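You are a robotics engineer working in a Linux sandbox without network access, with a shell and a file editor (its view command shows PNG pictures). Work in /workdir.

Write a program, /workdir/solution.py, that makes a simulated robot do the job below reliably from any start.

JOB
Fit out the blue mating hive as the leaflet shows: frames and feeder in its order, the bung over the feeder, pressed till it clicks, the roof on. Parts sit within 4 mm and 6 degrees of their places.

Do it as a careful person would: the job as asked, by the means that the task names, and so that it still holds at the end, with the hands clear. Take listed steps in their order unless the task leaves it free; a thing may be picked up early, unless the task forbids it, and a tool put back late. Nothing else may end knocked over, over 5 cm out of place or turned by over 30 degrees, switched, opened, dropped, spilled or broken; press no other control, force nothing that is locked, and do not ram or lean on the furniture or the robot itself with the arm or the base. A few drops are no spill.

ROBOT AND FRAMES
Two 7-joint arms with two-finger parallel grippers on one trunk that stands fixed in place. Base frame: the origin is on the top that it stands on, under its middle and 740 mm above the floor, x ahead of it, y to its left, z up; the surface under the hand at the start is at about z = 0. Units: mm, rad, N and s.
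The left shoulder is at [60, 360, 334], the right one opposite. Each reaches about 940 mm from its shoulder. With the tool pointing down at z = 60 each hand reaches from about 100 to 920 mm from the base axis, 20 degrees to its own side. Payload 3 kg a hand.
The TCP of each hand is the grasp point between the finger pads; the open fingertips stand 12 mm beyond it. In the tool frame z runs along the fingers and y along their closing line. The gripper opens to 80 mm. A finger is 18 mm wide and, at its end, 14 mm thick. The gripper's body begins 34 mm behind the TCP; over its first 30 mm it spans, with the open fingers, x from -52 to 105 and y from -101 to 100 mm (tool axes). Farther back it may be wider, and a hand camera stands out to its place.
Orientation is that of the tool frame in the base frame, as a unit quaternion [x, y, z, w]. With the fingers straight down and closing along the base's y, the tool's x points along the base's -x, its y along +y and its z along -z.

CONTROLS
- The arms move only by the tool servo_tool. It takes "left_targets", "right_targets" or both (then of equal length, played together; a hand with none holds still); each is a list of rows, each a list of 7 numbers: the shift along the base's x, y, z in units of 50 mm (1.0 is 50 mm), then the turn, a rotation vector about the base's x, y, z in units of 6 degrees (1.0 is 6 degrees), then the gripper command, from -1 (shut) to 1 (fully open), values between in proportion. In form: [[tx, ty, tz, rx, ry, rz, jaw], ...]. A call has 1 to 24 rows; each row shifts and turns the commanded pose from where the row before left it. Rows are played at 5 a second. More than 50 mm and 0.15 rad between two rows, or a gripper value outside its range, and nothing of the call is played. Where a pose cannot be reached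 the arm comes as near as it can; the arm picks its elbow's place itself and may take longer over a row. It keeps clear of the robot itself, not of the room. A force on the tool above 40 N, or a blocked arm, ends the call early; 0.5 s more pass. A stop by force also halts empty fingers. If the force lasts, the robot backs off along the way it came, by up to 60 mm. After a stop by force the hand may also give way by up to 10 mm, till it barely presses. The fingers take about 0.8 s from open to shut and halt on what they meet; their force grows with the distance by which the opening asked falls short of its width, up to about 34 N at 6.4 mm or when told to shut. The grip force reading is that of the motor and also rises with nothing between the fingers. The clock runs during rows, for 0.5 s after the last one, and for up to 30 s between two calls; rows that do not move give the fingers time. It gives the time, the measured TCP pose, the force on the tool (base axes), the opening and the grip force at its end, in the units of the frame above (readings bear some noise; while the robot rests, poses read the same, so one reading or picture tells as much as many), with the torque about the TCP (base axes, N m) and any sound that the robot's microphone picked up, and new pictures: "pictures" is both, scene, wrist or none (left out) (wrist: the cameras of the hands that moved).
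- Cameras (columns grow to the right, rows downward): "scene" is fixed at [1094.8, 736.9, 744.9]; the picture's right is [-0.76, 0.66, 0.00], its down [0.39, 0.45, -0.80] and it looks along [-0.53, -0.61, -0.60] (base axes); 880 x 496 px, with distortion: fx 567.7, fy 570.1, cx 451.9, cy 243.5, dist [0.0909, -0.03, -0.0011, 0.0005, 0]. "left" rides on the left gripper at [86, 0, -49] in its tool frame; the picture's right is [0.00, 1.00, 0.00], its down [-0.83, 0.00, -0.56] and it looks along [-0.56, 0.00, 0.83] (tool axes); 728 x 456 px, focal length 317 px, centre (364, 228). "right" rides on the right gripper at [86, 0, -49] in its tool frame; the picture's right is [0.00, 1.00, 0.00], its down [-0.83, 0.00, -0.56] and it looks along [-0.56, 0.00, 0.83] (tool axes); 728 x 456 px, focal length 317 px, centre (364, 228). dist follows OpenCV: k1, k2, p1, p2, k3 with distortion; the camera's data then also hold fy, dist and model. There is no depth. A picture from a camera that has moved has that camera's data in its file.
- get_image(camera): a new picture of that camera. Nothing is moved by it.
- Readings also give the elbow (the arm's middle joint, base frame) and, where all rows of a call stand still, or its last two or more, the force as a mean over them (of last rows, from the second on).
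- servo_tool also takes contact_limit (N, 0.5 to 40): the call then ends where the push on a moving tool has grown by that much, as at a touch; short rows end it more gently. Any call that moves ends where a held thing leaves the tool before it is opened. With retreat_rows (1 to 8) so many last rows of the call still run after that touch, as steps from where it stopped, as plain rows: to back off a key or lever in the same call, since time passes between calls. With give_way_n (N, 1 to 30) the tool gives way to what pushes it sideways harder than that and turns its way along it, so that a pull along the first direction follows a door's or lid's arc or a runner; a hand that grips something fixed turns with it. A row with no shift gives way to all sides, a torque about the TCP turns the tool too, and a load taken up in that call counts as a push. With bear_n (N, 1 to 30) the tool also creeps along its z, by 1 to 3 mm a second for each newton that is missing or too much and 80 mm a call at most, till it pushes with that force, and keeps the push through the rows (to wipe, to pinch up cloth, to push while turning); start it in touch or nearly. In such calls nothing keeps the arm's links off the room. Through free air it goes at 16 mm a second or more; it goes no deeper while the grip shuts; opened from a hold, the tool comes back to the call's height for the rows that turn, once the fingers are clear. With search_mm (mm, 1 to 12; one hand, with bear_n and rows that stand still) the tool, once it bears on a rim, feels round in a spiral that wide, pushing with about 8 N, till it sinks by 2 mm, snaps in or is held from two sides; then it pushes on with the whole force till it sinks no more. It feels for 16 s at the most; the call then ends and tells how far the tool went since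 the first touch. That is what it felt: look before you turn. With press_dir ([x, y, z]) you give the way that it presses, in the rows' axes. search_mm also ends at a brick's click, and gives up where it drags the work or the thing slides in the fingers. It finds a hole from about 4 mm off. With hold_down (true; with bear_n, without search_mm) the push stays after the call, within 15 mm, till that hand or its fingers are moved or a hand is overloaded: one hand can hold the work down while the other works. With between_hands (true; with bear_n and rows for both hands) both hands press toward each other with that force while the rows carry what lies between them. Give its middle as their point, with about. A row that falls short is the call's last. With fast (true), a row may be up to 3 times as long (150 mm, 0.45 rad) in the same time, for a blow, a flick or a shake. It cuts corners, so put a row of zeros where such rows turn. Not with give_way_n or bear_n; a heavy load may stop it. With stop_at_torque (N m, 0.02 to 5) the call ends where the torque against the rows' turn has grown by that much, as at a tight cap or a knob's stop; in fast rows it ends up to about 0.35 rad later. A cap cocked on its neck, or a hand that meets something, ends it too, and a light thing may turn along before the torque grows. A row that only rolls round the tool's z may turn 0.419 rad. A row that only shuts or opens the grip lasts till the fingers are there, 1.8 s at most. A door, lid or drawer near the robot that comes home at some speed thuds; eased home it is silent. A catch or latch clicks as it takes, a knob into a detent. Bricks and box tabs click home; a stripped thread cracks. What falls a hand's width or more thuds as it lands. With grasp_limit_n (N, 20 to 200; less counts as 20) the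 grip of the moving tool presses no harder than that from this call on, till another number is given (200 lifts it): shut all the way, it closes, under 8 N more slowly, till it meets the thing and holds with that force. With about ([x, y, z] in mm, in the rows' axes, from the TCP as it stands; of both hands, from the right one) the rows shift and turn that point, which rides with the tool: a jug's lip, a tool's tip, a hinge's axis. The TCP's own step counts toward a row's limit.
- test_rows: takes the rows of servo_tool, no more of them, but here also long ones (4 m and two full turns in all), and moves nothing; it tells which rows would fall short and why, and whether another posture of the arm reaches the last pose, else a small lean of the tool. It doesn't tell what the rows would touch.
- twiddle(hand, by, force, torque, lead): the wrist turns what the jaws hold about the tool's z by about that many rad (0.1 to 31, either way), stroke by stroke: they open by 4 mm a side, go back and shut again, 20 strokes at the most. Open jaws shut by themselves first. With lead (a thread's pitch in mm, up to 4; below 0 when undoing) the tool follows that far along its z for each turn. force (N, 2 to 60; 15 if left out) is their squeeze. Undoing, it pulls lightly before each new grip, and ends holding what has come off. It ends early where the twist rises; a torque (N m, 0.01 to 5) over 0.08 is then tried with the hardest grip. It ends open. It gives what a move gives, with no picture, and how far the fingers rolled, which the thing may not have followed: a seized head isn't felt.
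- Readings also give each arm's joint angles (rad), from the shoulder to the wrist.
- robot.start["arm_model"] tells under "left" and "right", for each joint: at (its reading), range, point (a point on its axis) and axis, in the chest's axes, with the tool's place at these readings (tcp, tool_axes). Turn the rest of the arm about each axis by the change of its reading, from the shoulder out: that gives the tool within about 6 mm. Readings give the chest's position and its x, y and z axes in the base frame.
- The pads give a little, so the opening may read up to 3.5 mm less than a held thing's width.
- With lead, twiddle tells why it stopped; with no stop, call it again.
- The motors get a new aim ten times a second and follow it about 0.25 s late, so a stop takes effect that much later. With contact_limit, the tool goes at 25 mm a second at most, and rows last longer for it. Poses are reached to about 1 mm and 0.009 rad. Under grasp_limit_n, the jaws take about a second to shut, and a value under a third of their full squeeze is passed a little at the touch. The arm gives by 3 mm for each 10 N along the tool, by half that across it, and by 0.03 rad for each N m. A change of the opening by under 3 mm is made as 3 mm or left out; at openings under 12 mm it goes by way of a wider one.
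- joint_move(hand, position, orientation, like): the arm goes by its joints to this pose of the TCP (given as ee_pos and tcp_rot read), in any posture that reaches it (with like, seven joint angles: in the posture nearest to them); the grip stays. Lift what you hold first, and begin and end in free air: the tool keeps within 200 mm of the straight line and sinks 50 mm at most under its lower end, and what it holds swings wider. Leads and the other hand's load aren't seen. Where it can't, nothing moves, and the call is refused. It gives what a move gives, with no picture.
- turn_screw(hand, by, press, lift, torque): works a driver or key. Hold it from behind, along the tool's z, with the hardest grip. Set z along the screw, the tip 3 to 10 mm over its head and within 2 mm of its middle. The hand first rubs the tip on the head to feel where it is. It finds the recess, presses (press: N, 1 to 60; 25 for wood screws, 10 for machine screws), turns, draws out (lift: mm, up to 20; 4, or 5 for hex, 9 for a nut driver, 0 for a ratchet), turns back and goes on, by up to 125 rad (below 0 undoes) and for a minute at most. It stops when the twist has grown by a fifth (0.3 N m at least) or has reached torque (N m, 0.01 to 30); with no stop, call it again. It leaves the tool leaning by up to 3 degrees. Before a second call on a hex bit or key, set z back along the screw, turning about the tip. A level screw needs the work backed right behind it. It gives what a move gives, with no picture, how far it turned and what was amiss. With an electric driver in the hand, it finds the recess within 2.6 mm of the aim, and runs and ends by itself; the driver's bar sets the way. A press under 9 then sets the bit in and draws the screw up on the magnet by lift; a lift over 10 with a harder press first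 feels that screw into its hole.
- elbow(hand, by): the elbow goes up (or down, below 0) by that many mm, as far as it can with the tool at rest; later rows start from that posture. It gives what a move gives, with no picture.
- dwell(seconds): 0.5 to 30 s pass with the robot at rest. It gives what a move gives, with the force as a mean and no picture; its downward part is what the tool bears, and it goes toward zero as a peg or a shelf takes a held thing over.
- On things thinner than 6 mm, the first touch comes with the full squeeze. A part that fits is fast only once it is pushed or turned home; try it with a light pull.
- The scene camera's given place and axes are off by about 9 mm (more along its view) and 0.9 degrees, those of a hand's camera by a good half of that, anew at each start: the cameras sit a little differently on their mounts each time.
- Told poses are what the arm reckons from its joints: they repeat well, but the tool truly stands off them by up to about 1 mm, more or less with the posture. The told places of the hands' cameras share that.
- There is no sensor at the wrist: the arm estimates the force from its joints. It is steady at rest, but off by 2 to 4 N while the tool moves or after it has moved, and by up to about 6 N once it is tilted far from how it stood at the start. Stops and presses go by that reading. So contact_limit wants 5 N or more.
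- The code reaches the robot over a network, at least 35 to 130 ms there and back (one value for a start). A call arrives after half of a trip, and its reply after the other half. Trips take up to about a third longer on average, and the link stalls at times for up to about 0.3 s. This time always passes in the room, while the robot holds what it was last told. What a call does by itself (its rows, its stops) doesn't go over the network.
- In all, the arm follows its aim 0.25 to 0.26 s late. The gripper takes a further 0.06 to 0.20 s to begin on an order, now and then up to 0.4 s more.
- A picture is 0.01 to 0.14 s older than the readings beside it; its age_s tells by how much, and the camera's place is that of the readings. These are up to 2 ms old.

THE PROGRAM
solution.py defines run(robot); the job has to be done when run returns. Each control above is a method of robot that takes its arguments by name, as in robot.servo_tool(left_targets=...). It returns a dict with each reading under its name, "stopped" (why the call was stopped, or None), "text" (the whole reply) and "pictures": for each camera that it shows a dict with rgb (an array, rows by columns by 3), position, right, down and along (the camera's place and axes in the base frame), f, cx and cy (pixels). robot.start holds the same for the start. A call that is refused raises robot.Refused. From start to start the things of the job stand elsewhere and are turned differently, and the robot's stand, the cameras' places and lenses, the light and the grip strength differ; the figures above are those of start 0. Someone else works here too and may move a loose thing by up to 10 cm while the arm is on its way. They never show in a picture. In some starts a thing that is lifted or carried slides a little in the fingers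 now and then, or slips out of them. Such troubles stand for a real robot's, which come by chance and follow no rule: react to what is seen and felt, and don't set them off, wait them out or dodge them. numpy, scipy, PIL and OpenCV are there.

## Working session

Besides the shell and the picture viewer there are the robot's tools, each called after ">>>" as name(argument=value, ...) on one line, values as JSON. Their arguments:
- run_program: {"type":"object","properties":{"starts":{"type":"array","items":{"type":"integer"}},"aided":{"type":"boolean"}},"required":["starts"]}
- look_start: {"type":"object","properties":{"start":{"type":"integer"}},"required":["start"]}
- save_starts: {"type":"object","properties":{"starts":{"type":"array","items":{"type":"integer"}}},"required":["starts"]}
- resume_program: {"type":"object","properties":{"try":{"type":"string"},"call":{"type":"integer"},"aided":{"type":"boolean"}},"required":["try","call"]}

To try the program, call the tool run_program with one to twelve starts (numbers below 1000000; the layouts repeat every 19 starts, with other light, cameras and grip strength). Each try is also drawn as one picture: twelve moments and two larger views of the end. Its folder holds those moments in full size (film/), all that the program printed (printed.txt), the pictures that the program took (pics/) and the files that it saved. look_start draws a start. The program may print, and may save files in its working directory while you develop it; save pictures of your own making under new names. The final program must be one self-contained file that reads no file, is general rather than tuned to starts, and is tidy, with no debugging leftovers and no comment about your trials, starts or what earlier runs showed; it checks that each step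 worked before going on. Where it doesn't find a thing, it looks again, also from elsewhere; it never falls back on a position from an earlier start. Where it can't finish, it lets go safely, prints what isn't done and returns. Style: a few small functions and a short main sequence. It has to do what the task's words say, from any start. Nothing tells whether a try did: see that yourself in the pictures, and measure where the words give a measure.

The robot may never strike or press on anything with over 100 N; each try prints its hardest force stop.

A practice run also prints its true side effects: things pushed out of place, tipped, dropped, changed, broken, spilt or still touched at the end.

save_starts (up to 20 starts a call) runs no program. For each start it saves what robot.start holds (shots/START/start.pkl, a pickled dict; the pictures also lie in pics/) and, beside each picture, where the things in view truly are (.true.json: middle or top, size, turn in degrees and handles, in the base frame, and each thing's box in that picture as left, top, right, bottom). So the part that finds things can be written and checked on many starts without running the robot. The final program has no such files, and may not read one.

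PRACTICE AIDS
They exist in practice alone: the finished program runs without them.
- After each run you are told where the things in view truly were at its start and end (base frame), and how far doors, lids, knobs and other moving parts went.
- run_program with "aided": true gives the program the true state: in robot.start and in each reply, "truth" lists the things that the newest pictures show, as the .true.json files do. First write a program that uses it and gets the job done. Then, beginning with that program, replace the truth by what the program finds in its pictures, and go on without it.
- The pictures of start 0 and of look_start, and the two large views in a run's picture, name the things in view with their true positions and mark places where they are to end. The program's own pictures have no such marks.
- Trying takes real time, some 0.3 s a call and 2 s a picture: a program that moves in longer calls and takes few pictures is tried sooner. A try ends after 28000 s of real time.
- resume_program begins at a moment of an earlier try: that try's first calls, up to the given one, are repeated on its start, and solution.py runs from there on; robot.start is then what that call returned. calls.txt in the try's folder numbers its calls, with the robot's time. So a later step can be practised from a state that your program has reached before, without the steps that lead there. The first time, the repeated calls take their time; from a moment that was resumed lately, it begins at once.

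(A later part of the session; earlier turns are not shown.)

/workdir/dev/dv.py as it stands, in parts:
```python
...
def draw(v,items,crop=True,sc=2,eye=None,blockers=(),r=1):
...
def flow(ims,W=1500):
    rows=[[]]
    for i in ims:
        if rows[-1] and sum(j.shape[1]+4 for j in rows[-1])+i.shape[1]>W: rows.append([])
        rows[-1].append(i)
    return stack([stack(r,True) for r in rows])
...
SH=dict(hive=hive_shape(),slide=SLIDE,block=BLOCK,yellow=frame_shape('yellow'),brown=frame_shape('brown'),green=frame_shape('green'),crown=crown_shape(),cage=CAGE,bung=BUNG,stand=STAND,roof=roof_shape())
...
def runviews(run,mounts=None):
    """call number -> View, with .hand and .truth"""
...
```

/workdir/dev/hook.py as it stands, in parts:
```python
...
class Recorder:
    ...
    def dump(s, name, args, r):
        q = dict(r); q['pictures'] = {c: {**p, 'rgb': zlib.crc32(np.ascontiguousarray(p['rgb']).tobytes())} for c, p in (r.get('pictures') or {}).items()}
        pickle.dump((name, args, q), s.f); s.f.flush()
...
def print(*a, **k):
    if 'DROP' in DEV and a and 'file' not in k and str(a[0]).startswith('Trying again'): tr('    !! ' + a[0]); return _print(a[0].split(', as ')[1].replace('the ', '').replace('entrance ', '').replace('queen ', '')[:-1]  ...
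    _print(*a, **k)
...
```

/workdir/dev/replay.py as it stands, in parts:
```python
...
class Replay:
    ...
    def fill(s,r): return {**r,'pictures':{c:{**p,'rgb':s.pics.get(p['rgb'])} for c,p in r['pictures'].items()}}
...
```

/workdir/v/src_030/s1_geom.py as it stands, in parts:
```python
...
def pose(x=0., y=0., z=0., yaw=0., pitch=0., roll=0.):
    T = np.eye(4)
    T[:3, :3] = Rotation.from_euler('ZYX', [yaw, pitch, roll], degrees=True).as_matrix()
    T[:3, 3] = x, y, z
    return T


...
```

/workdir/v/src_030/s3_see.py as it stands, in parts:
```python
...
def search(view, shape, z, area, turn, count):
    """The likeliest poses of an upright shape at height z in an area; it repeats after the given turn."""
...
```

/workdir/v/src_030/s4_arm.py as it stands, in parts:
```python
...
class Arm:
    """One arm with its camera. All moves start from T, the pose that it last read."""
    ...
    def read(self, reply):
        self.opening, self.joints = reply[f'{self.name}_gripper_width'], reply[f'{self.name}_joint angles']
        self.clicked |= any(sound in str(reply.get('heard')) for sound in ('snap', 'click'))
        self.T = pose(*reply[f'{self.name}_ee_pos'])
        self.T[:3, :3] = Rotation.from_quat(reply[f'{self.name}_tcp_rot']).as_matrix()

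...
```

```bash
cd /workdir; awk '/^=== 6/{f=1} /^=== 7/{f=0} f' runs/030_start135/trace.txt | grep -v 'blue' | cut -c1-170 | head -110
```

```text
=== 6 yellow frame from call 193
#194 t389 take>send>travel l18 {'fast': True} [ 394.9  206.3  174.5 -178.1   -0.3   -0.1] F [-0.6 -1.4  0.8] w 23.0 
#195 take>confirm PIC left
    put confirm yellow frame [392.9 207.4 117.5  91.9  -0.0  -0.4] mark 0.81
#196 t391 take><genexpr>>reach_down>move l2  [ 392.6  207.0  150.8 -178.1    0.3    0.1] F [-0.8 -0.3  2.1] w 23.0 
#197 t393 take><genexpr>>reach_down>feel l7 {'contact_limit': 9} [ 392.9  208.1  116.5 -178.1    0.3    0.1] F [-0.5 -0.3  1.5] w 23.0 
#198 t394 take>fingers l1  [ 393.0  208.1  116.5 -178.1    0.3    0.1] F [-0.4 -0.2  1.7] w 17.1 
#199 t395 take l3  [ 392.6  208.4  140.3 -178.1    0.3    0.1] F [-1.2 -0.4 -1.3] w 17.1 
#200 t398 insert>insert>travel l14  [ 405.3  -39.0  274.0 -178.9    0.2   -0.3] F [ 0.3 -0.1 -0.2] w 17.1 
#201 insert>insert>line_up PIC left
    line_up yellow 60/68 [403.6 -39.0 274.7  91.1  -0.3   0.0] moved [-0.0  1.6 -0.3  0.3 -0.0 -0.0]
    rel [ 53.4   1.6 274.6   0.2  -0.3   0.0]
#202 t401 insert>insert>move l7  [ 407.5  -37.4  173.0 -179.3    0.2    0.1] F [-0.7 -0.4  1.1] w 17.1 
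#203 insert>insert>line_up PIC left
    line_up yellow 63/68 [405.7 -37.4 173.8  90.7   0.1   0.1] moved [-0.0  0.1  0.1  0.1 -0.0 -0.0]
    rel [ 55.0  -0.9 173.8  -0.3   0.1   0.1]
#204 t402 insert>insert>enter_straight>move l2  [ 406.1  -38.6  170.4 -178.7    0.1    0.2] F [-0.7 -0.3  2.6] w 17.1 
#205 t404 insert>insert>enter_straight>feel l12 {'contact_limit': 8} [ 405.8  -38.8  161.7 -179.1    0.5    0.1] F [-0.6 -1.3  1.7] w 17.1 {'stopped': "stopped in row 8 (
#206 t405 insert>insert>move l2  [ 407.0  -38.6  172.8 -179.1    0.2   -0.3] F [-1.3 -0.5 -1.0] w 17.1 
#207 insert>insert>line_up PIC left
    line_up yellow 62/68 [404.9 -38.7 173.7  90.9  -0.3  -0.3] moved [-0.0  0.3  0.1 -0.4 -0.0  0.0]
    rel [ 54.0  -0.4 173.7  -0.1  -0.4  -0.3]
#208 t407 insert>insert>enter_straight>move l2  [ 405.8  -38.1  170.6 -179.1   -0.2   -0.1] F [-0.8 -1.1 -0.2] w 17.1 
#209 t409 insert>insert>enter_straight>feel l12 {'contact_limit': 8} [ 405.6  -38.3  161.7 -179.2    0.1    0.3] F [-1.4 -0.6  2.2] w 17.1 {'stopped': "stopped in row 7 (
#210 t410 insert>insert>move l2  [ 407.0  -37.8  173.0 -178.7   -0.2   -0.1] F [-0.4 -0.6 -2.5] w 17.1 
#211 insert>insert>line_up PIC left
    line_up yellow 62/68 [404.8 -37.9 174.0  91.3  -0.1  -0.1] moved [-0.0  0.1  0.1 -0.2 -0.0  0.0]
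    rel [ 54.7   0.0 174.1   0.4  -0.1  -0.1]
#212 t411 insert>insert>enter_straight>move l2  [ 407.9  -39.3  169.8 -179.2   -0.2   -0.1] F [-0.3 -0.5  1.1] w 17.1 
#213 t412 insert>insert>enter_straight>feel l12 {'contact_limit': 8} [ 407.7  -39.7  168.4 -179.0    0.2    0.0] F [-0.4 -0.3  0.1] w 17.1 {'stopped': "stopped in row 4 (
#214 t413 insert>insert>move l2  [ 407.4  -38.9  172.8 -179.5   -0.7   -0.0] F [-0.9 -0.5 -0.9] w 17.1 
#215 insert>insert>line_up PIC left
    line_up yellow 58/67 [405.1 -38.9 173.7  90.5  -0.0   0.2] moved [-0.0  0.0 -0.1 -0.1 -0.0  0.0]
    rel [ 53.9  -0.4 173.6  -0.4  -0.0   0.3]
#216 t415 insert>insert>enter_straight>move l2  [ 403.8  -38.6  170.4 -179.0   -0.5    0.3] F [-0.8 -1.1  0.1] w 17.1 
#217 t417 insert>insert>enter_straight>feel l12 {'contact_limit': 8} [ 404.4  -38.7  159.7 -179.0   -0.2    0.1] F [-1.5 -1.0  0.3] w 17.1 {'stopped': "stopped in row 9 (
#218 t418 insert>insert>move l2  [ 407.3  -38.4  173.4 -179.5   -0.9   -0.1] F [-0.7 -1.5 -1.0] w 17.1 
#219 insert>insert>line_up PIC left
    line_up yellow 62/68 [404.8 -38.4 174.4  90.5  -0.1   0.1] moved [-0.0  0.3  0.1 -0.4 -0.0  0.0]
    rel [ 54.1   0.0 174.6  -0.4  -0.1   0.1]
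#220 t419 insert>insert>enter_straight>move l2  [ 409.4  -38.3  170.3 -179.0   -1.0   -0.1] F [-1.1  0.0  0.1] w 17.1 
#221 t420 insert>insert>enter_straight>feel l12 {'contact_limit': 8} [ 409.6  -38.2  169.3 -178.7   -0.9   -0.2] F [-0.6 -0.9  0.5] w 17.1 {'stopped': "stopped in row 3 (
#222 t421 insert>insert>move l2  [ 407.5  -38.9  173.2 -179.3   -0.7    0.3] F [ 0.0 -0.8 -0.9] w 17.1 
#223 insert>insert>line_up PIC left
    line_up yellow 56/68 [405.1 -38.9 174.1  90.8   0.3  -0.1] moved [-0.0 -0.1 -0.1  0.0 -0.0  0.0]
    rel [ 53.6  -0.3 174.0  -0.2   0.3  -0.1]
    line_up yellow 58/69 [405.0 -38.9 173.5  90.8   0.3  -0.5] moved [-0.0 -0.1  2.3 -0.3  0.0  0.0]
    rel [ 53.5  -0.3 173.7  -0.2   0.3  -0.5]
#224 t423 insert>insert>enter_straight>move l2  [ 406.1  -38.9  170.5 -179.3   -0.7    0.3] F [ 0.0 -0.7  0.3] w 17.1 
#225 t425 insert>insert>enter_straight>feel l12 {'contact_limit': 8} [ 405.9  -39.4  162.1 -179.1   -0.7   -0.2] F [-1.2 -0.6  0.9] w 17.1 {'stopped': "stopped in row 8 (
#226 t426 insert>insert>move l2  [ 407.5  -38.8  172.9 -179.1   -0.8   -0.2] F [-0.9 -0.7 -0.6] w 17.1 
#227 insert>insert>line_up PIC left
    line_up yellow 63/69 [405.0 -38.9 173.8  91.0  -0.3  -0.1] moved [-0.0  0.1  0.0 -0.1 -0.0 -0.0]
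    rel [ 53.6  -0.2 173.9  -0.0  -0.3  -0.1]
#228 t427 insert>insert>enter_straight>move l2  [ 408.3  -37.2  169.7 -179.1   -1.0    0.5] F [-0.1 -1.1  1.1] w 17.1 
#229 t429 insert>insert>enter_straight>feel l11 {'contact_limit': 8} [ 408.4  -37.8  168.8 -178.9   -0.5    0.5] F [-1.5 -0.6  1.3] w 17.1 {'stopped': "stopped in row 4 (
#230 t430 insert>insert>move l2  [ 407.1  -37.8  172.7 -179.4   -1.4   -0.2] F [-0.1 -1.0 -1.1] w 17.1 
#231 insert>insert>line_up PIC left
    line_up yellow 64/70 [404.6 -37.9 173.5  90.7  -0.3   0.3] moved [-0.0  0.1 -0.1 -0.2 -0.0 -0.0]
    rel [ 54.8   0.1 173.4  -0.3  -0.2   0.3]
#232 t431 insert>insert>enter_straight>move l2  [ 402.2  -39.4  170.5 -179.0   -0.9   -0.0] F [ 0.7 -0.5 -1.0] w 17.1 
#233 t434 insert>insert>enter_straight>feel l12 {'contact_limit': 8} [ 403.0  -38.0  151.0 -179.1   -0.9   -0.0] F [ 1.1 -3.8  2.9] w 17.1 
#234 t435 insert>insert>enter_straight>feel l2 {'contact_limit': 9} [ 403.4  -38.4  150.1 -179.0   -0.9   -0.0] F [0.9 0.4 5.9] w 17.1 
#235 t436 let_go>release>fingers l1  [ 403.3  -38.3  150.0 -179.0   -0.9   -0.0] F [-0.4 -0.3  0.9] w 23.0 
#236 t438 let_go>move l4  [ 402.6  -38.2  217.7 -179.3   -1.1    0.2] F [-0.6 -0.7  0.9] w 23.0 
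#237 seated PIC left
    seated yellow 105/106 [405.0 -38.6 151.1  91.1   0.0  -0.5] moved [ 0.1 -0.3  1.0 -0.5  0.0  0.1]
    rel [ 54.1  -0.2 151.2   0.1  -0.0  -0.5]
    seated yellow 114/124 [404.1 -38.5 155.6  91.1   0.1   1.6] moved [0.2 0.6 0.5 1.6 0.1 0.1]
    rel [ 54.2   1.1 155.7   0.0   0.0   1.6]
    seated yellow 91/125 [404.5 -38.5 158.4  90.6   0.0  -0.2] moved [ 0.2  0.2 -1.7 -0.2  0.0 -0.3]
    rel [ 54.2   0.6 158.3  -0.4  -0.0  -0.2]
```

```bash
cd /workdir; awk '/^=== 7/{f=1} /^=== 8/{f=0} f' runs/030_start127/trace.txt | grep -v 'blue' | cut -c1-170 | head -90
```

```text
=== 7 feeder from call 165
#166 t348 take>send>travel l12 {'fast': True} [313.0 650.2 178.3 -20.3  -0.1  -0.3] F [ 0.7 -1.8 -0.7] w 24.0 
#167 take>confirm PIC left
    put confirm feeder [316.1 649.8 115.8  70.0  -0.2   0.6] mark 0.87
#168 t350 take><genexpr>>reach_down>move l2  [316.3 650.0 152.8 -19.8   0.8   0.1] F [ 1.8 -1.7  0.6] w 24.0 
#169 t352 take><genexpr>>reach_down>feel l8 {'contact_limit': 9} [316.3 650.0 117.8 -20.3   0.4  -0.2] F [-1.1 -0.1  1.9] w 24.0 
#170 t353 take>fingers l1  [316.3 650.0 117.8 -20.3   0.4  -0.2] F [-1.5 -0.8  3.8] w 17.1 
#171 t354 take l3  [316.3 650.1 141.3 -20.3   0.6   0.2] F [ 0.0  0.8 -2.1] w 17.1 
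#172 t358 insert>insert>travel l15  [377.4 330.7 277.6   0.7  -0.3  -0.3] F [-1.1 -1.5 -1.2] w 17.1 
#173 insert>insert>line_up PIC left
    line_up green 104/127 [378.1 330.7 275.6  90.7   0.3   0.1] moved [-0.0 -0.8  0.0  0.3 -0.0  0.0]
    rel [ 90.0  -0.4 275.6   0.2   0.3   0.1]
#174 t360 insert>insert>move l7  [376.8 330.5 176.0   0.2  -0.5  -0.0] F [-0.3 -1.7 -0.2] w 17.1 
#175 insert>insert>line_up PIC left
    line_up green 108/127 [377.5 330.5 174.5  90.3   0.0   0.1] moved [-0.0  0.1  0.5  0.1  0.0  0.0]
    rel [ 90.3   0.1 174.4  -0.1  -0.0   0.1]
#176 t362 insert>insert>enter_straight>move l2  [376.8 330.5 172.8   0.2  -0.5  -0.0] F [ 0.4 -2.4 -0.8] w 17.1 
#177 t364 insert>insert>enter_straight>feel l12 {'contact_limit': 8} [377.5 330.4 163.2   0.3  -0.3  -0.0] F [ 0.4 -0.7  2.4] w 17.1 {'stopped': "stopped in row 8 (left h
#178 t365 insert>insert>move l2  [376.3 329.6 176.0   0.3  -0.8   0.3] F [ 0.2 -1.3 -0.2] w 17.1 
#179 insert>insert>line_up PIC left
    line_up green 111/126 [377.3 329.6 175.0  90.4  -0.3   0.0] moved [-0.0 -0.3  0.5  0.3  0.0  0.1]
    rel [ 89.2   0.2 174.9  -0.0  -0.3  -0.0]
#180 t367 insert>insert>enter_straight>move l2  [376.2 331.5 171.7   0.3  -0.8  -0.3] F [-3.0 -2.5 -2.5] w 17.1 
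#181 t368 insert>insert>enter_straight>feel l11 {'contact_limit': 8} [376.6 331.7 170.2   0.3  -0.8  -0.3] F [1.1 0.5 0.6] w 17.1 {'stopped': "stopped in row 3 (left hand
#182 t369 insert>insert>move l2  [374.9 330.3 174.5   0.8  -0.8   0.3] F [ 1.0 -0.2 -2.4] w 17.1 
#183 insert>insert>line_up PIC left
    line_up green 111/127 [376.0 330.3 173.7  90.9  -0.3   0.1] moved [-0.0 -0.1  0.2  0.1  0.0  0.0]
    rel [ 89.8   1.6 173.6   0.4  -0.3   0.0]
#184 t371 insert>insert>enter_straight>move l2  [378.4 330.0 171.9   0.3  -0.7  -0.5] F [-0.6 -3.7 -1.3] w 17.1 
#185 t373 insert>insert>enter_straight>feel l12 {'contact_limit': 8} [378.6 329.5 162.6   0.2  -1.0  -0.1] F [ 1.7 -2.3 -0.4] w 17.1 {'stopped': "stopped in row 8 (left h
#186 t374 insert>insert>move l2  [374.8 331.0 175.5   0.2  -0.7   0.3] F [ 2.0 -0.4 -3.0] w 17.1 
#187 insert>insert>line_up PIC left
    line_up green 111/126 [375.8 331.0 174.6  90.4  -0.3   0.3] moved [-0.0  0.1 -0.1  0.1 -0.0  0.0]
    rel [ 90.7   1.3 174.4  -0.1  -0.3   0.3]
#188 t376 insert>insert>enter_straight>move l2  [374.2 330.5 171.6   0.2  -1.0  -0.1] F [-1.0 -0.3  0.0] w 17.1 
#189 t377 insert>insert>enter_straight>feel l11 {'contact_limit': 8} [374.6 330.3 169.8   0.2  -0.6  -0.0] F [ 2.0 -1.8 -1.2] w 17.1 {'stopped': "stopped in row 4 (left h
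#190 t378 insert>insert>move l2  [375.7 330.4 175.2   0.7  -1.1  -0.0] F [ 0.3 -1.2 -0.7] w 17.1 
#191 insert>insert>line_up PIC left
    line_up green 109/127 [377.0 330.4 174.4  90.9   0.0  -0.0] moved [-0.0 -0.2  0.2  0.2  0.0  0.0]
    rel [ 90.0   0.5 174.3   0.3   0.0  -0.1]
#192 t380 insert>insert>enter_straight>move l2  [378.8 330.0 172.2   0.2  -1.3  -0.1] F [ 1.2 -0.5 -1.1] w 17.1 
#193 t383 insert>insert>enter_straight>feel l12 {'contact_limit': 8} [378.9 330.3 151.7   0.2  -1.3  -0.1] F [ 0.2 -2.4  1.6] w 17.1 
#194 t384 let_go>release>fingers l1  [378.8 330.3 151.7   0.2  -1.3  -0.1] F [ 0.2 -2.5  2.2] w 23.1 
#195 t386 let_go>move l4  [378.4 330.7 221.6   0.2  -1.3  -0.1] F [ 0.2 -0.8 -2.2] w 23.1 
#196 seated PIC left
    seated green 192/210 [376.6 330.3 150.5  90.5  -0.1   0.2] moved [-0.1  0.8  0.4  0.2 -0.1 -0.1]
    rel [ 89.8   0.9 150.4  -0.1  -0.2   0.2]
    seated green 194/210 [376.9 330.3 152.5  90.5  -0.2   0.6] moved [-0.1  0.5 -2.6  0.5 -0.2 -0.0]
    rel [ 89.8   0.6 152.2  -0.1  -0.3   0.6]
    seated green 135/228 [377.0 329.9 159.3  90.5  -0.0   0.1] moved [-0.5  0.4 -0.8  0.1 -0.1 -0.0]
    rel [ 89.3   0.4 159.1  -0.0  -0.1   0.1]
```

```bash
cd /workdir; cat v/t82.py; cat dev/replay.py; cat v/t89.py; cat dev/hook.py
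```

```text
import sys; a=sys.argv[1:]
exec(open('/workdir/dev/dv.py').read())
ims=[]
for item in a:
    r,ns=item.split(':'); V=runviews(r)
    ims+=[show(V[int(n)]) for n in ns.split(',')]
cv2.imwrite('v/a.png',flow(ims,1500))
exec(open('/workdir/dev/dv.py').read())
class Replay:
    class Refused(Exception): pass
    def __init__(s,run):
        d=sorted(glob.glob(f'/workdir/runs/{run}*'),key=len)[0]; s.L=readlog(run); s.n=0; s.pics={}
        for f in glob.glob(d+'/pics/*.png'):
            im=np.ascontiguousarray(cv2.imread(f)[...,::-1]); s.pics[zlib.crc32(im.tobytes())]=im
        s.start=s.fill(s.L[0][2])
    def fill(s,r): return {**r,'pictures':{c:{**p,'rgb':s.pics.get(p['rgb'])} for c,p in r['pictures'].items()}}
    def __getattr__(s,name):
        def call(**args):
            s.n+=1; nm,a,r=s.L[s.n]; assert nm==name,(s.n,nm,name); return s.fill(r)
        return call
exec(open('/workdir/dev/replay.py').read())
_shift=shift
def shift(bench,part,*ch):
    if part is not bench.kit.hive: return _shift(bench,part,*ch)
    L=sys._getframe(1).f_locals; kit=bench.kit
    pickle.dump(dict(covered=L['covered'],views=[(v.rgb,v.eye,v.tool) for v in L['views']],things=[t.T for t in kit.things]),open('v/mh.pkl','wb'))
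    print([ (c[0][:2,3],heading(c[0])) for c in ch])
    for y in range(228,260,4):
      for x in (400,):
        T=pose(x,y,0,90); h=kit.hive
        print(x,y,np.array([front_room(kit,T)+8,3*HIVE_BULK.gap(T,L['covered']),HIVE_BULK.gap(T,L['hands']),kit.room(apply(T,h.shape.corners),h)]))
    ims=[]
    for v in L['views']:
        im=v.rgb[...,::-1].astype(np.uint8).copy()
        for p in v.project(L['covered'],v.eye): cv2.circle(im,tuple(int(q) for q in p),0,(0,0,255),1)
        ims.append(im)
    cv2.imwrite('v/a.png',np.hstack(ims)); sys.exit()
run(Replay('029_start138'))


# ================================================================ DEV ONLY
import pickle, sys, time, zlib, traceback, base64
np.set_printoptions(suppress=True, linewidth=200, precision=1, floatmode='fixed')
DEV = dict(ONLY={}, STATE=None, TRIES=2)
#DEVCONFIG
TR = open('trace.txt', 'w', buffering=1)
def tr(*a): print(*a, file=TR)
def P6(T): return np.r_[T[:3, 3], Rotation.from_matrix(T[:3, :3]).as_euler('ZYX', degrees=True)]
class Recorder:
    def __init__(s, robot):
        s.robot, s.start, s.Refused, s.n, s.t, s.truth = robot, robot.start, robot.Refused, 0, 0, None
        s.f = open('log.pkl', 'wb'); s.dump('start', {}, robot.start)
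    def dump(s, name, args, r):
        q = dict(r); q['pictures'] = {c: {**p, 'rgb': zlib.crc32(np.ascontiguousarray(p['rgb']).tobytes())} for c, p in (r.get('pictures') or {}).items()}
        pickle.dump((name, args, q), s.f); s.f.flush()
    def __getattr__(s, name):
        def call(**args):
            names = [f.name for f in traceback.extract_stack()]
            if name == 'servo_tool' and DEV.get('NOW') and 'insert' in names and 'travel' in names:
                key = [k for k in args if k.endswith('_targets')][0]; rows = [list(r) for r in args[key]]; w = DEV.pop('NOW')
                k = int(RNG.integers(0, min(DEV.get('ROWS', 4), max(1, len(rows) - 2)))); tr(f'    DROP at row {k} of {len(rows)}')
                rows = rows[:k + 3]
                for r in rows[k:]: r[6] = min(1., (w + 14) / 40 - 1)
                r = s.robot.servo_tool(**{key: rows}); s.n += 1; s.dump(name, {key: rows}, r)
                args = {key: [[0, 0, 0, 0, 0, 0, -1.]]}
            r = getattr(s.robot, name)(**args); s.n += 1; s.dump(name, args, r)
            st = '>'.join(f.name for f in traceback.extract_stack()[:-1] if f.name not in ('run', 'attempt', 'install', 'play', 'follow', '<module>', 'look', 'main', 'dev_run') and f.filename == run.__code__.co_filename)
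            if name == 'get_image':
                tr(f'#{s.n} {st} PIC {args["camera"]}'); s.truth = r.get('truth')
            else:
                s.t = r['time_s']; hs = [h for h in ('left', 'right') if args.get(h + '_targets') or args.get('hand') == h] or ['left']
                for h in hs:
                    T = pose(*r[h + '_ee_pos']); T[:3, :3] = Rotation.from_quat(r[h + '_tcp_rot']).as_matrix()
                    o = {k: v for k, v in args.items() if not k.endswith('_targets') and v}
                    extra = {k: v for k, v in r.items() if not k.startswith(('stops so', 'stopped in', 'left', 'right', 'chest', 'pictures', 'text', 'time_s', 'truth', 'taken')) and v is not None}
                    tr(f'#{s.n} t{s.t:.0f} {st} {h[0]}{len(args.get(h + "_targets", []))}', o or '', np.r_[T[:3, 3], tool_angles(T)], 'F', np.array(r[h + '_force']), 'w', r[h + '_gripper_width'], extra or '')
            return r
        return call
_fit = fit
def fit(views, guesses, *a, **k):
    before = [g.T for g in guesses]; out = _fit(views, guesses, *a, **k); who = sys._getframe(1).f_code.co_name
    if who not in ('rate', 'trial', 'measure'):
        for g, B in zip(guesses, before): tr(f'    {who} {g.shape.colour} {g.found}/{g.sought}', P6(g.T), 'moved', step_between(np.eye(4), inv(B) @ g.T))
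        if len(guesses) == 2: tr('    rel', P6(inv(guesses[1].T) @ guesses[0].T))
    return out
_put = Thing.put
def put(s, T, parent=None):
    who = sys._getframe(1).f_code.co_name; _put(s, T, parent)
    L = sys._getframe(1).f_locals
    if who in ('find', 'track_down', 'confirm', 'refresh', 'calibrate') and parent is None: tr(f'    put {who} {s.name}', P6(T), 'mark %.2f' % L.get('mark', L.get('support', 0)))
Thing.put = put
_attempt = attempt
def state(bench):
    k = bench.kit; idx = lambda p: None if p is None else p.name if isinstance(p, Arm) else k.things.index(p)
    return dict(arms=[(a.mount, a.jaw) for a in bench.arms], things=[(t.local, idx(t.parent)) for t in k.things], homes=[getattr(t, 'home', None) for t in k.things], mat=k.mat)
def restore(bench, S):
    k = bench.kit
    for a, (m, j) in zip(bench.arms, S['arms']): a.mount, a.jaw, a.slack = m, j, (.5, .15)
    while len(k.things) < len(S['things']): k.things.append(Thing('rack', RACK_BAY, 0, 180))
    for t, (l, p) in zip(k.things, S['things']): t.local, t.parent = l, None if p is None else k.things[p]
    for t, h in zip(k.things, S['homes']): t.home = h
    k.mat = S['mat'] if 'mat' in S else apply(k.slide.home, SLIDE.middle)[:2]
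    for t in k.things:
        if t.parent is not None: t.floor = t.host.floor + t.seat[2, 3]; t.shape = t.fitted or t.shape
def attempt(bench, part):
    R = bench.arms[0].robot; i = bench.kit.parts.index(part)
    if DEV.get('TEST') and i == 0: exec(DEV['TEST'], {**globals(), 'bench': bench, 'kit': bench.kit, 'R': R})
    only = DEV['ONLY'].get(round(R.start['left_ee_pos'][1]), DEV['ONLY'].get(0))
    if only is not None and i not in only: return
    pickle.dump(state(bench), open(f'state_{i}_{R.n}.pkl', 'wb')); tr(f'=== {i} {part.name} from call {R.n}')
    cycles = DEV.get('CYCLES', 1) if i in DEV.get('DROP', ()) else 0; orig = part.T
    try:
        for c in range(cycles):
            DEV['NOW'] = part.handles[0].width; DEV['BACK'] = (bench, orig) if c < cycles - 1 else None; tr(f'--- cycle {c}')
            try: _attempt(bench, part); print('OK')
            except Cycle: print('ok')
        if not cycles: _attempt(bench, part)
    except Setback as e:
        if 'DROP' not in DEV: raise
        print('FAILED', e); put_back(bench); part.astray = False
    finally: DEV['BACK'] = None; DEV.pop('NOW', 0); print(f'{i}@{R.t:.0f}', end=' ')
class Cycle(Exception): pass
_print = print
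def print(*a, **k):
    if 'DROP' in DEV and a and 'file' not in k and str(a[0]).startswith('Trying again'): tr('    !! ' + a[0]); return _print(a[0].split(', as ')[1].replace('the ', '').replace('entrance ', '').replace('queen ', '')[:-1] + ';', end=' ')
    _print(*a, **k)
_insert, _line_up = insert, line_up
def insert(kit, arm, part, seat):
    global line_up
    rng = np.random.default_rng(1); R = arm.robot
    if DEV.get('BACK') and not DEV.get('NOW'):
        arm.travel(part.outside(seat, part.stops[0]) @ inv(part.local), kit); _line_up(kit, arm, part); bench, orig = DEV['BACK']
        set_down(bench, arm, part, min((orig @ pose(yaw=y) for y in range(0, 360, max(part.turn, 30))), key=lambda T: -arm.ease(T @ inv(part.local)))); raise Cycle
    def line_up(kit, arm, part):
        ok = _line_up(kit, arm, part); e = rng.normal(0, 1, 3) * DEV['ERR']; count[0] += 1
        if ok: part.host.put(part.host.T @ pose(e[0], e[1], 0, .4 * e[2]), part.host.parent); tr('    ERR', e)
        return ok
    for k in range(DEV.get('REPEAT', 0)):
        count = [0]
        try: _insert(kit, arm, part, seat); print(f'{count[0] - 1}({part.distance(seat):.1f})', end=' ')
        except Setback: print('X', end=' '); continue
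        arm.move(raised(arm.T, part.stops[0] - part.distance(seat)), 15)
    line_up = _line_up; _insert(kit, arm, part, seat)
_run = run
def run(robot):
    global survey
    if DEV['STATE']:
        S = pickle.loads(base64.b64decode(DEV['STATE'])); survey = lambda bench: restore(bench, S)
        robot.start['pictures'] = {h: dict(position=[0, 0, 0], right=[1, 0, 0], down=[0, 1, 0], along=[0, 0, 1], rgb=np.zeros(1)) for h in ('left', 'right')}
    global RNG; RNG = np.random.default_rng(int(robot.start['pictures']['left']['rgb'].sum()) + DEV.get('SEED', 0))
    _run(Recorder(robot))
```

```bash
cd /workdir; cat dev/dv.py; export OMP_NUM_THREADS=1; python3 v/t82.py 030_start135:195,203,141,143
```

```text
# dev helpers on top of the solution's source parts
import sys,json,glob,pickle,time,os
for _f in sorted(glob.glob('/workdir/src/s[1-9]*.py')): exec(compile(open(_f).read(),_f,'exec'))
np.set_printoptions(suppress=True,linewidth=200,precision=2)
def loadpic(f):
    j=json.load(open(f[:-4]+'.json')); j['rgb']=cv2.imread(f)[...,::-1]; return j
CAMERA=pose(86,0,-49,90,0,-34.3)
def mkview(j,mount=np.eye(4),opening=80):
    told=pose(*j['position']); told[:3,:3]=Rotation.from_matrix(np.array([j['right'],j['down'],j['along']]).T).as_matrix()
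    return View(j,told@inv(CAMERA),CAMERA@mount,opening)
def loadviews(run,mounts=None,opening=80,first=False):
    V={}
    for f in sorted(glob.glob(f'{run}/pics/*.png')):
        n,h=f.split('/')[-1][:-4].split('_')
        if h=='scene' or (n=='000' and not first): continue
        v=mkview(loadpic(f),mounts[h] if mounts else np.eye(4),opening); v.hand=h; V[int(n),h[0]]=v
    return V
def mounts0():
    cal=pickle.load(open('/workdir/runs/003_start0/cal.pkl','rb'))
    return {h:twist(np.r_[x[:3],np.degrees(x[3:6])]) for h,x in cal.items()}
def untwist(T): return step_between(np.eye(4),T)
def draw(v,items,crop=True,sc=2,eye=None,blockers=(),r=1):
    eye=v.eye if eye is None else eye
    im=cv2.resize((255*(v.rgb[...,::-1]/255)**.7).astype(np.uint8),None,fx=sc,fy=sc,interpolation=cv2.INTER_CUBIC); A=[np.zeros((0,2))]
    for k,(sh,T) in enumerate(items):
        i,px,n,o=visible_edges(v,eye,sh,T,[*items[:k],*items[k+1:],*blockers]); A.append(px)
        for p in px: cv2.circle(im,tuple(((p+.5)*sc*16-8).astype(int)),int(16*r),[(255,255,0),(255,0,255),(0,255,0)][k%3],-1,cv2.LINE_AA,4)
    A=np.vstack(A)
    if crop and len(A):
        a=np.maximum(A.min(0)-12,0)*sc; b=(A.max(0)+12)*sc; im=im[int(a[1]):int(b[1]),int(a[0]):int(b[0])]
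    return im
def stack(ims,horiz=False):
    if horiz: return stack([i.transpose(1,0,2) for i in ims]).transpose(1,0,2)
    w=max(i.shape[1] for i in ims)
    return np.vstack([np.pad(i,((0,4),(0,w-i.shape[1]),(0,0))) for i in ims])
def flow(ims,W=1500):
    rows=[[]]
    for i in ims:
        if rows[-1] and sum(j.shape[1]+4 for j in rows[-1])+i.shape[1]>W: rows.append([])
        rows[-1].append(i)
    return stack([stack(r,True) for r in rows])
def ortho(v,T,ex,ey,o,xr,yr,sc,grid=10,eye=None):
    X,Y=np.meshgrid(np.arange(xr[0],xr[1],1/sc),np.arange(yr[1],yr[0],-1/sc))
    uv=v.project(apply(T,np.array(o)+X[...,None]*np.array(ex)+Y[...,None]*np.array(ey)),v.eye if eye is None else eye).astype(np.float32)
    im=cv2.remap(np.ascontiguousarray(v.rgb[...,::-1]),uv[...,0],uv[...,1],cv2.INTER_CUBIC).clip(0,255)
    im=(255*(im/255.)**.7).astype(np.uint8); g=im.copy()
    for x in range(int(np.ceil(xr[0]/grid))*grid,int(xr[1]),grid):
        c=int(round((x-xr[0])*sc)); cv2.line(g,(c,0),(c,im.shape[0]),(0,255,255),1)
        if sc*grid>35 or x%(2*grid)==0:
            for q in (im,g): cv2.putText(q,str(x),(c+1,10),0,.35,(0,255,0),1)
    for y in range(int(np.ceil(yr[0]/grid))*grid,int(yr[1]),grid):
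        c=int(round((yr[1]-y)*sc)); cv2.line(g,(0,c),(im.shape[1],c),(0,255,255),1)
        for q in (im,g): cv2.putText(q,str(y),(0,c-1),0,.35,(0,255,0),1)
    return cv2.addWeighted(im,.72,g,.28,0)
EX,EY,EZ=np.eye(3)
def truth(start):
    """true poses (my origins) of a layout"""
    T={}
    for c in ('scene','left','right'):
        for t in json.load(open(f'/workdir/shots/{start%19}/pics/000_{c}.true.json'))['things']:
            T[t['name'],tuple(t['centre'])]=t
    out=[]
    for (n,c),t in T.items():
        P=pose(c[0],c[1],t['foot_top_z'][0],t['yaw'])
        if n=='hive body': out.append(('hive',P@pose(y=9)))
        elif n=='floor slide': out.append(('slide',P@pose(y=-42)))
        elif n=='entrance block': out.append(('block',pose(c[0],c[1],10,t['yaw'])@pose(y=5)))
        elif 'frame' in n: out.append(({'y':'yellow','b':'brown','f':'green'}[n[0]],raised(P,94)))
        elif n=='crown board': out.append(('crown',P))
        elif n=='queen cage': out.append(('cage',P))
        elif n=='cork bung': out+=[('bung',P),('stand',pose(c[0],c[1],0,t['yaw']-90)@pose(50))]
        elif n=='hive roof': out.append(('roof',pose(c[0],c[1],10,t['yaw'])))
    return out
SH=dict(hive=hive_shape(),slide=SLIDE,block=BLOCK,yellow=frame_shape('yellow'),brown=frame_shape('brown'),green=frame_shape('green'),crown=crown_shape(),cage=CAGE,bung=BUNG,stand=STAND,roof=roof_shape())
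def loadsets():
    out=[]
    for st,k,rgb,T,eye in pickle.load(open('/workdir/v/sets.pkl','rb')):
        out.append((st,k,View(dict(rgb=rgb,f=317,cx=364,cy=228),T,inv(T)@eye,80)))
    return out
TURN=dict(hive=180,slide=360,block=360,yellow=180,brown=180,green=180,crown=360,cage=180,bung=1,stand=360,roof=180)
FLOOR=dict(hive=0,slide=10,block=10,yellow=116,brown=116,green=116,crown=10,cage=11,bung=21,stand=0,roof=10)
import zlib
def readlog(run):
    f=open(sorted(glob.glob(f'/workdir/runs/{run}*/log.pkl'),key=len)[0],'rb'); L=[]
    while True:
        try: L.append(pickle.load(f))
        except EOFError: return L
def runviews(run,mounts=None):
    """call number -> View, with .hand and .truth"""
    d=sorted(glob.glob(f'/workdir/runs/{run}*'),key=len)[0]; L=readlog(run); V={}
    if mounts is None and not glob.glob(d+'/state_*.pkl'): mounts=dict(left=CAMERA,right=CAMERA)
    if mounts is None:
        S=pickle.load(open(sorted(glob.glob(d+'/state_*.pkl'))[0],'rb')); mounts=dict(zip(('left','right'),[m for m,_ in S['arms']]))
    pics={}
    for f in glob.glob(d+'/pics/*.png'):
        im=np.ascontiguousarray(cv2.imread(f)[...,::-1]); pics[zlib.crc32(im.tobytes())]=im
    for n,(name,args,r) in enumerate(L):
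        if name!='get_image': last=r; continue
        h=args['camera']; p=dict(r['pictures'][h]); p['rgb']=pics[p['rgb']]
        T=pose(*last[h+'_ee_pos']); T[:3,:3]=Rotation.from_quat(last[h+'_tcp_rot']).as_matrix()
        v=V[n]=View(p,T,mounts[h],last[h+'_gripper_width']); v.hand=h; v.truth=r.get('truth')
    return V
def loadkit(f):
    S=pickle.load(open(glob.glob('/workdir/runs/'+f)[0],'rb')); k=Kit()
    while len(k.things)<len(S['things']): k.things.append(Thing('rack',RACK_BAY,0,180))
    for t,(l,p) in zip(k.things,S['things']): t.local,t.parent=l,None if p is None else k.things[p]
    return k
def P6(T): return np.r_[T[:3,3],Rotation.from_matrix(T[:3,:3]).as_euler('ZYX',degrees=True)].round(1)
def show(v,sc=1): return cv2.resize((255*(v.rgb[...,::-1]/255)**.8).astype(np.uint8),None,fx=sc,fy=sc,interpolation=cv2.INTER_CUBIC)
def overviews():
    out=[(st,[v for s,k,v in loadsets() if s==st and k[0]==1]) for st in (5,15,2,10,13,9)]
    for r in sorted(glob.glob('/workdir/runs/*/state_*.pkl')):
        d=r.split('/')[-2]
        if d not in [o[-1] for o in out if len(o)>2]:
            V=runviews(d)
            if 2 in V and 4 in V: out.append((int(d.split('start')[1]),[V[2],V[4]],d))
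    return [o[:2] for o in out]
class Replay:
    class Refused(Exception): pass
    def __init__(s,run):
        d=sorted(glob.glob(f'/workdir/runs/{run}*'),key=len)[0]; s.L=readlog(run); s.n=0; s.pics={}
        for f in glob.glob(d+'/pics/*.png'):
            im=np.ascontiguousarray(cv2.imread(f)[...,::-1]); s.pics[zlib.crc32(im.tobytes())]=im
        s.start=s.L[0][2]
    def __getattr__(s,name):
        def call(**a):
            s.n+=1; nm,args,r=s.L[s.n]
            if nm!=name: raise EOFError(f'replay diverged at {s.n}')
            return {**r,'pictures':{c:{**p,'rgb':s.pics[p['rgb']]} for c,p in r['pictures'].items()}}
        return call
```

View /workdir/v/a.png

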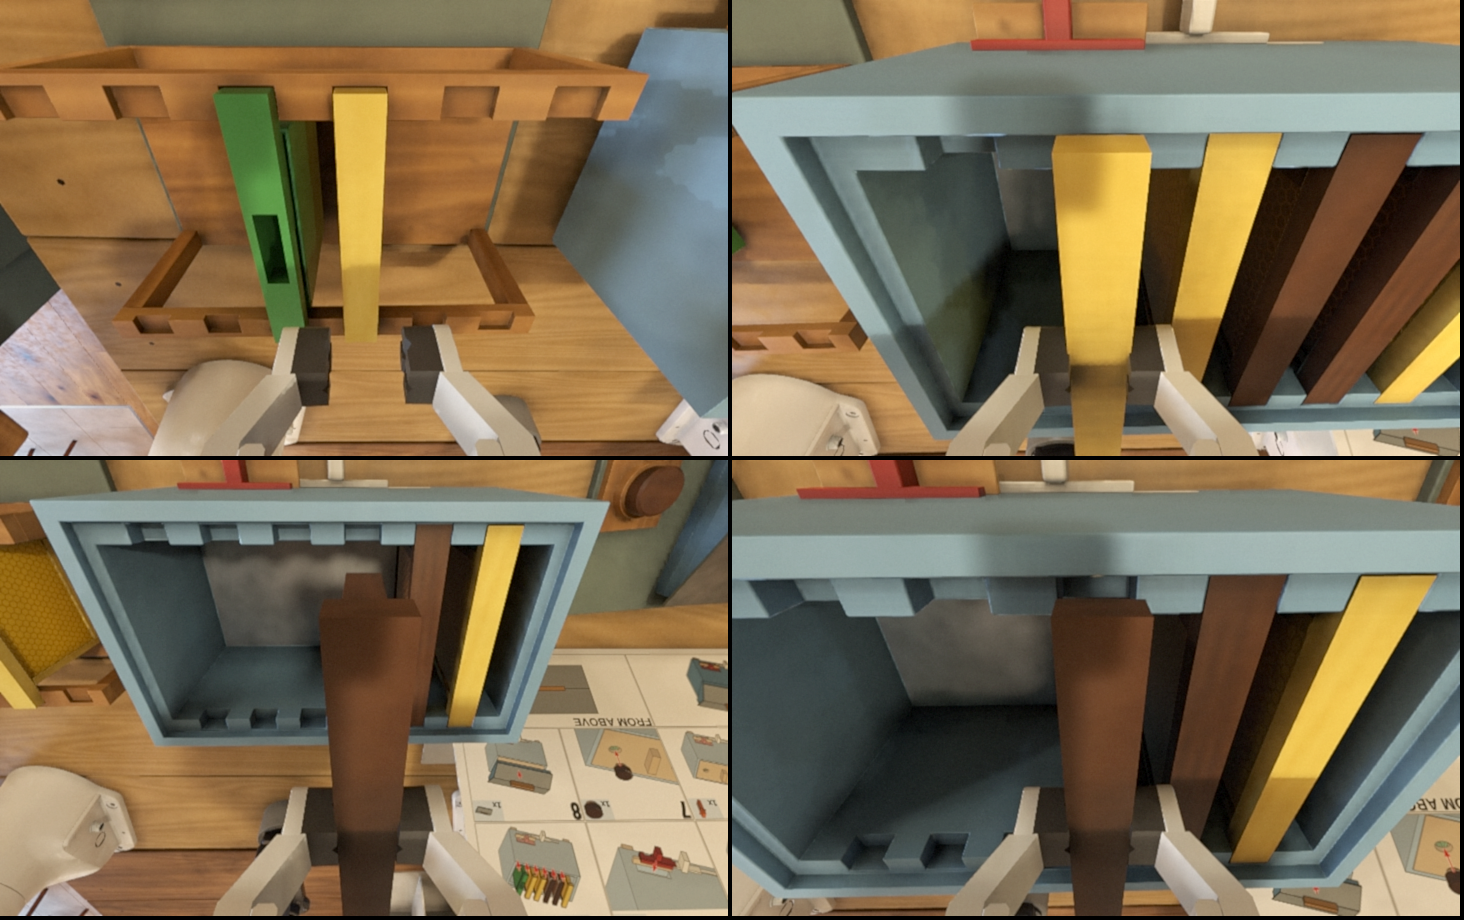

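```bash
cd /workdir; export OMP_NUM_THREADS=1; cat > v/t90.py <<'EOF'
exec(open('/workdir/dev/replay.py').read())
R=Replay(sys.argv[1]); want=[int(a) for a in sys.argv[2:]]; ims=[]
V=runviews(sys.argv[1])
import re
txt=open(f'runs/{sys.argv[1]}/trace.txt').read()
for n in want:
    blk=re.search(rf'#{n} .*?\n(.*?)\n#',txt,re.S).group(1)
    rows=re.findall(r'line_up (\w+) (\d+)/(\d+) \[(.*?)\]',blk)
    v=V[n]; col,_,_,p=rows[0]; T=pose(*map(float,p.split())); H=pose(*map(float,rows[1][3].split()))
    im=draw(v,[(SH[col],T),(SH['hive'],H)],crop=False,sc=4,r=2)
    ims.append(im[90*4:220*4,290*4:450*4])
cv2.imwrite('v/a.png',flow(ims,1400))
EOF
python3 v/t90.py 030_start135 203 207 143 158
```

```text
(no output)
```

View /workdir/v/a.png

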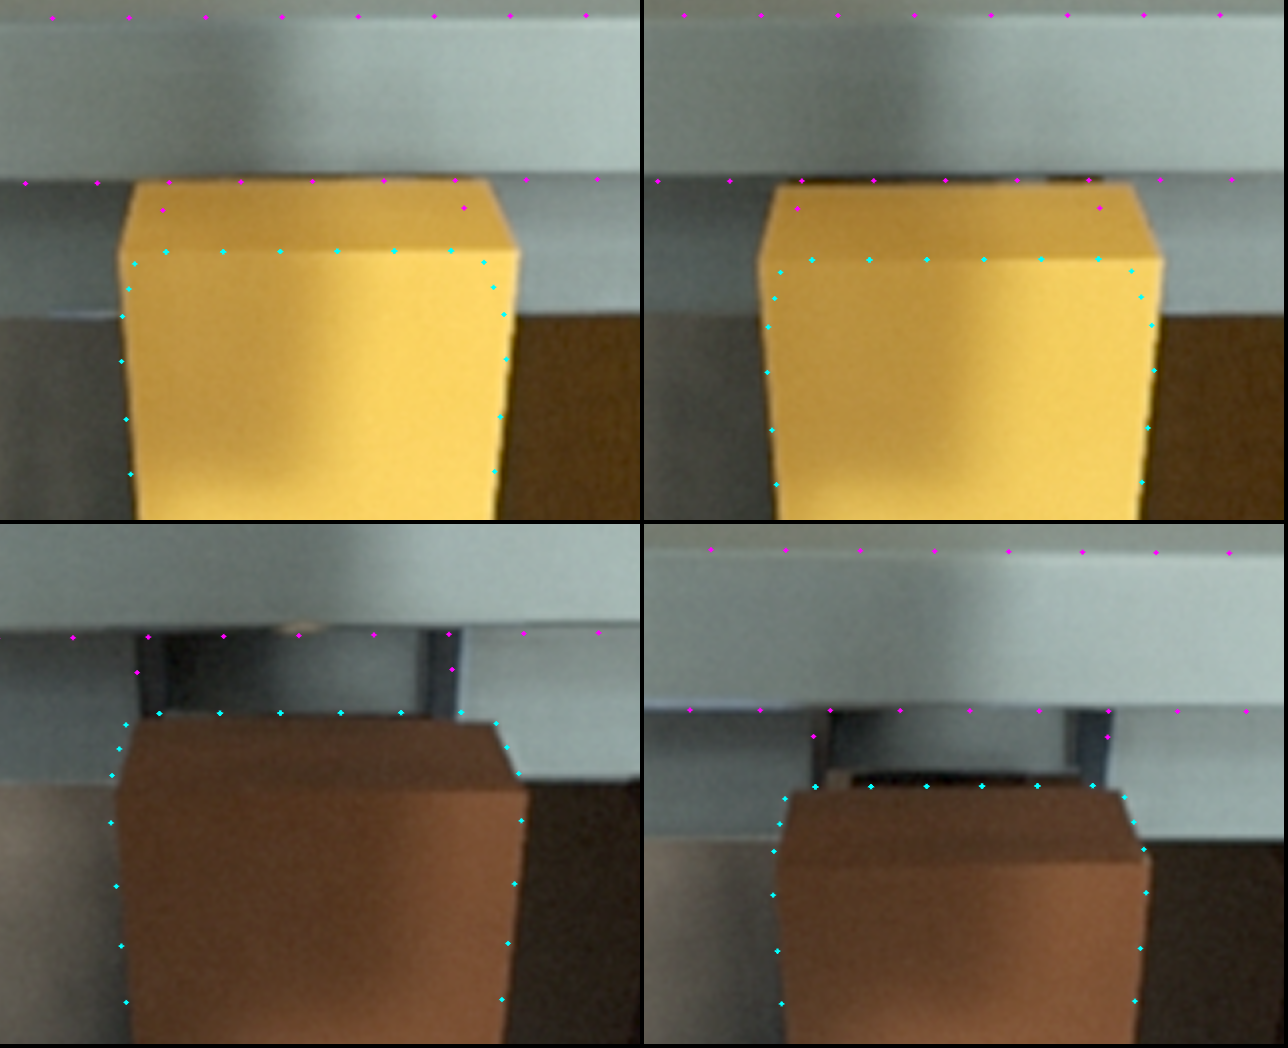

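```bash
cd /workdir; export OMP_NUM_THREADS=1; cat > v/t91.py <<'EOF'
import re,glob,numpy as np,collections
rows=[]
for f in sorted(glob.glob('runs/02[0-9]_*/trace.txt')+glob.glob('runs/03*/trace.txt')):
    txt=open(f).read()
    for m in re.finditer(r'#(\d+) (?:push_home>)?seated PIC \w+\n(.*?)(?=\n#|\n===|\Z)',txt,re.S):
        L=re.findall(r'seated (\w+) (\d+)/(\d+)',m.group(2)); rel=[list(map(float,r.split())) for r in re.findall(r'rel \[(.*?)\]',m.group(2))]
        if len(rel)!=3: continue
        own=L[::2]; sup=[int(a)/(int(b)+5) for _,a,b in own]
        rows.append((f.split('/')[1],m.group(1),own[0][0],sup,np.array(rel)))
by=collections.defaultdict(list)
for r in rows: by[r[2]].append(r)
for c,R in by.items():
    print(c,len(R),'support0 min/5%/med',np.round(np.percentile([r[3][0] for r in R],[0,5,50]),2))
    for run,n,_,sup,rel in R:
        k=int(np.argmax(np.array(sup)-np.array([0,5,10])/150))
        ax=1 if c in('white','red') else 2
        if k and abs(rel[k][ax]-rel[0][ax])>1: print('   ',run,n,np.round(sup,2),rel[:,ax])
EOF
python3 v/t91.py
```

```text
white 68 support0 min/5%/med [0.71 0.74 0.87]
    021_start105 68 [0.72 0.77 0.43] [-78.3 -82.1 -87.6]
red 67 support0 min/5%/med [0.69 0.78 0.88]
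yellow 189 support0 min/5%/med [0.82 0.91 0.95]
    021_start95 164 [0.88 0.94 0.64] [150.5 152.3 159.2]
    030_start135 178 [0.82 0.88 0.73] [151.3 154.7 158.3]
brown 128 support0 min/5%/med [0.8  0.85 0.89]
    029_start124 119 [0.82 0.92 0.65] [150.3 152.8 159. ]
    030_start135 148 [0.87 0.93 0.64] [150.7 153.  159. ]
green 61 support0 min/5%/med [0.8  0.83 0.88]
wood 61 support0 min/5%/med [0.74 0.78 0.93]
orange 62 support0 min/5%/med [0.64 0.7  0.85]
    021_start89 218 [0.64 0.68 0.33] [-44.7 -41.4 -34.8]
metal 61 support0 min/5%/med [0.87 0.91 0.94]
```

```bash
cd /workdir; export OMP_NUM_THREADS=1; cat >> v/t91.py <<'EOF'
print()
for c,R in by.items():
    ax=1 if c in('white','red') else 2
    for k in (1,2):
        d=[sup[0]-sup[k] for _,_,_,sup,rel in R if abs(rel[k][ax]-rel[0][ax])>2.5]
        if d: print(c,5*k,'stayed away',len(d),'of',len(R),'margin',np.round(np.percentile(d,[0,5,25,50]),2))
EOF
python3 v/t91.py | tail -17
```

```text
white 5 stayed away 68 of 68 margin [-0.05 -0.01  0.05  0.08]
white 10 stayed away 68 of 68 margin [0.26 0.3  0.38 0.43]
red 5 stayed away 67 of 67 margin [0.16 0.23 0.26 0.29]
red 10 stayed away 67 of 67 margin [0.24 0.36 0.44 0.49]
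yellow 5 stayed away 150 of 189 margin [-0.06  0.01  0.03  0.06]
yellow 10 stayed away 189 of 189 margin [0.09 0.2  0.27 0.32]
brown 5 stayed away 105 of 128 margin [-0.03 -0.01  0.04  0.08]
brown 10 stayed away 128 of 128 margin [0.15 0.18 0.23 0.26]
green 5 stayed away 10 of 61 margin [0.01 0.01 0.03 0.06]
green 10 stayed away 61 of 61 margin [0.15 0.19 0.22 0.26]
wood 5 stayed away 32 of 61 margin [0.02 0.11 0.2  0.22]
wood 10 stayed away 61 of 61 margin [0.04 0.14 0.2  0.23]
orange 5 stayed away 60 of 62 margin [-0.05  0.01  0.15  0.26]
orange 10 stayed away 62 of 62 margin [0.31 0.37 0.45 0.49]
metal 5 stayed away 3 of 61 margin [0.3 0.3 0.3 0.3]
metal 10 stayed away 61 of 61 margin [0.47 0.5  0.56 0.6 ]
```

```bash
cd /workdir; export OMP_NUM_THREADS=1; cat > v/t92.py <<'EOF'
# snapshots of line_up / seated calls from replayed runs
exec(open('/workdir/dev/replay.py').read())
import os; os.makedirs('v/snap',exist_ok=True)
_lu,_se,_look=line_up,seated,Arm.look
def snap(kind,kit,arm,part,seat=None):
    R=arm.robot; nm,a,r=R.L[R.n+1]; pic=R.fill(r)['pictures'][arm.name]
    idx=lambda p: None if p is None else 'arm' if isinstance(p,Arm) else kit.things.index(p)
    OUT.append(dict(kind=kind,n=R.n+1,pic={k:pic[k] for k in('f','cx','cy')},jpg=cv2.imencode('.png',pic['rgb'])[1],T=arm.T,mount=arm.mount,opening=arm.opening,
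        things=[(t.local,idx(t.parent),t.floor,getattr(t,'fitted',None) is t.shape) for t in kit.things],part=kit.things.index(part),seat=seat))
def line_up(kit,arm,part): snap('line',kit,arm,part); return _lu(kit,arm,part)
def seated(kit,arm,part,seat): snap('seat',kit,arm,part,seat); return _se(kit,arm,part,seat)
for name in sys.argv[1:]:
    OUT=[]; t=time.time()
    try: run(Replay(name))
    except (AssertionError,IndexError) as e: print('diverged',e)
    pickle.dump(OUT,open(f'v/snap/{name}.pkl','wb')); print(name,len(OUT),round(time.time()-t),flush=True)
EOF
A=$(ls runs | grep '^030_'); (python3 v/t92.py $(echo $A | cut -d' ' -f1-6) > v/o1.txt 2>&1 &) ; timeout 570 python3 v/t92.py $(echo $A | cut -d' ' -f7-12); cat v/o1.txt
```

```text
030_start144 35 137
030_start148 36 178
030_start151 36 142
Trying again, as the floor slide slipped out.
030_start126 35 182
030_start127 39 153
030_start128 35 110
030_start132 35 99
```

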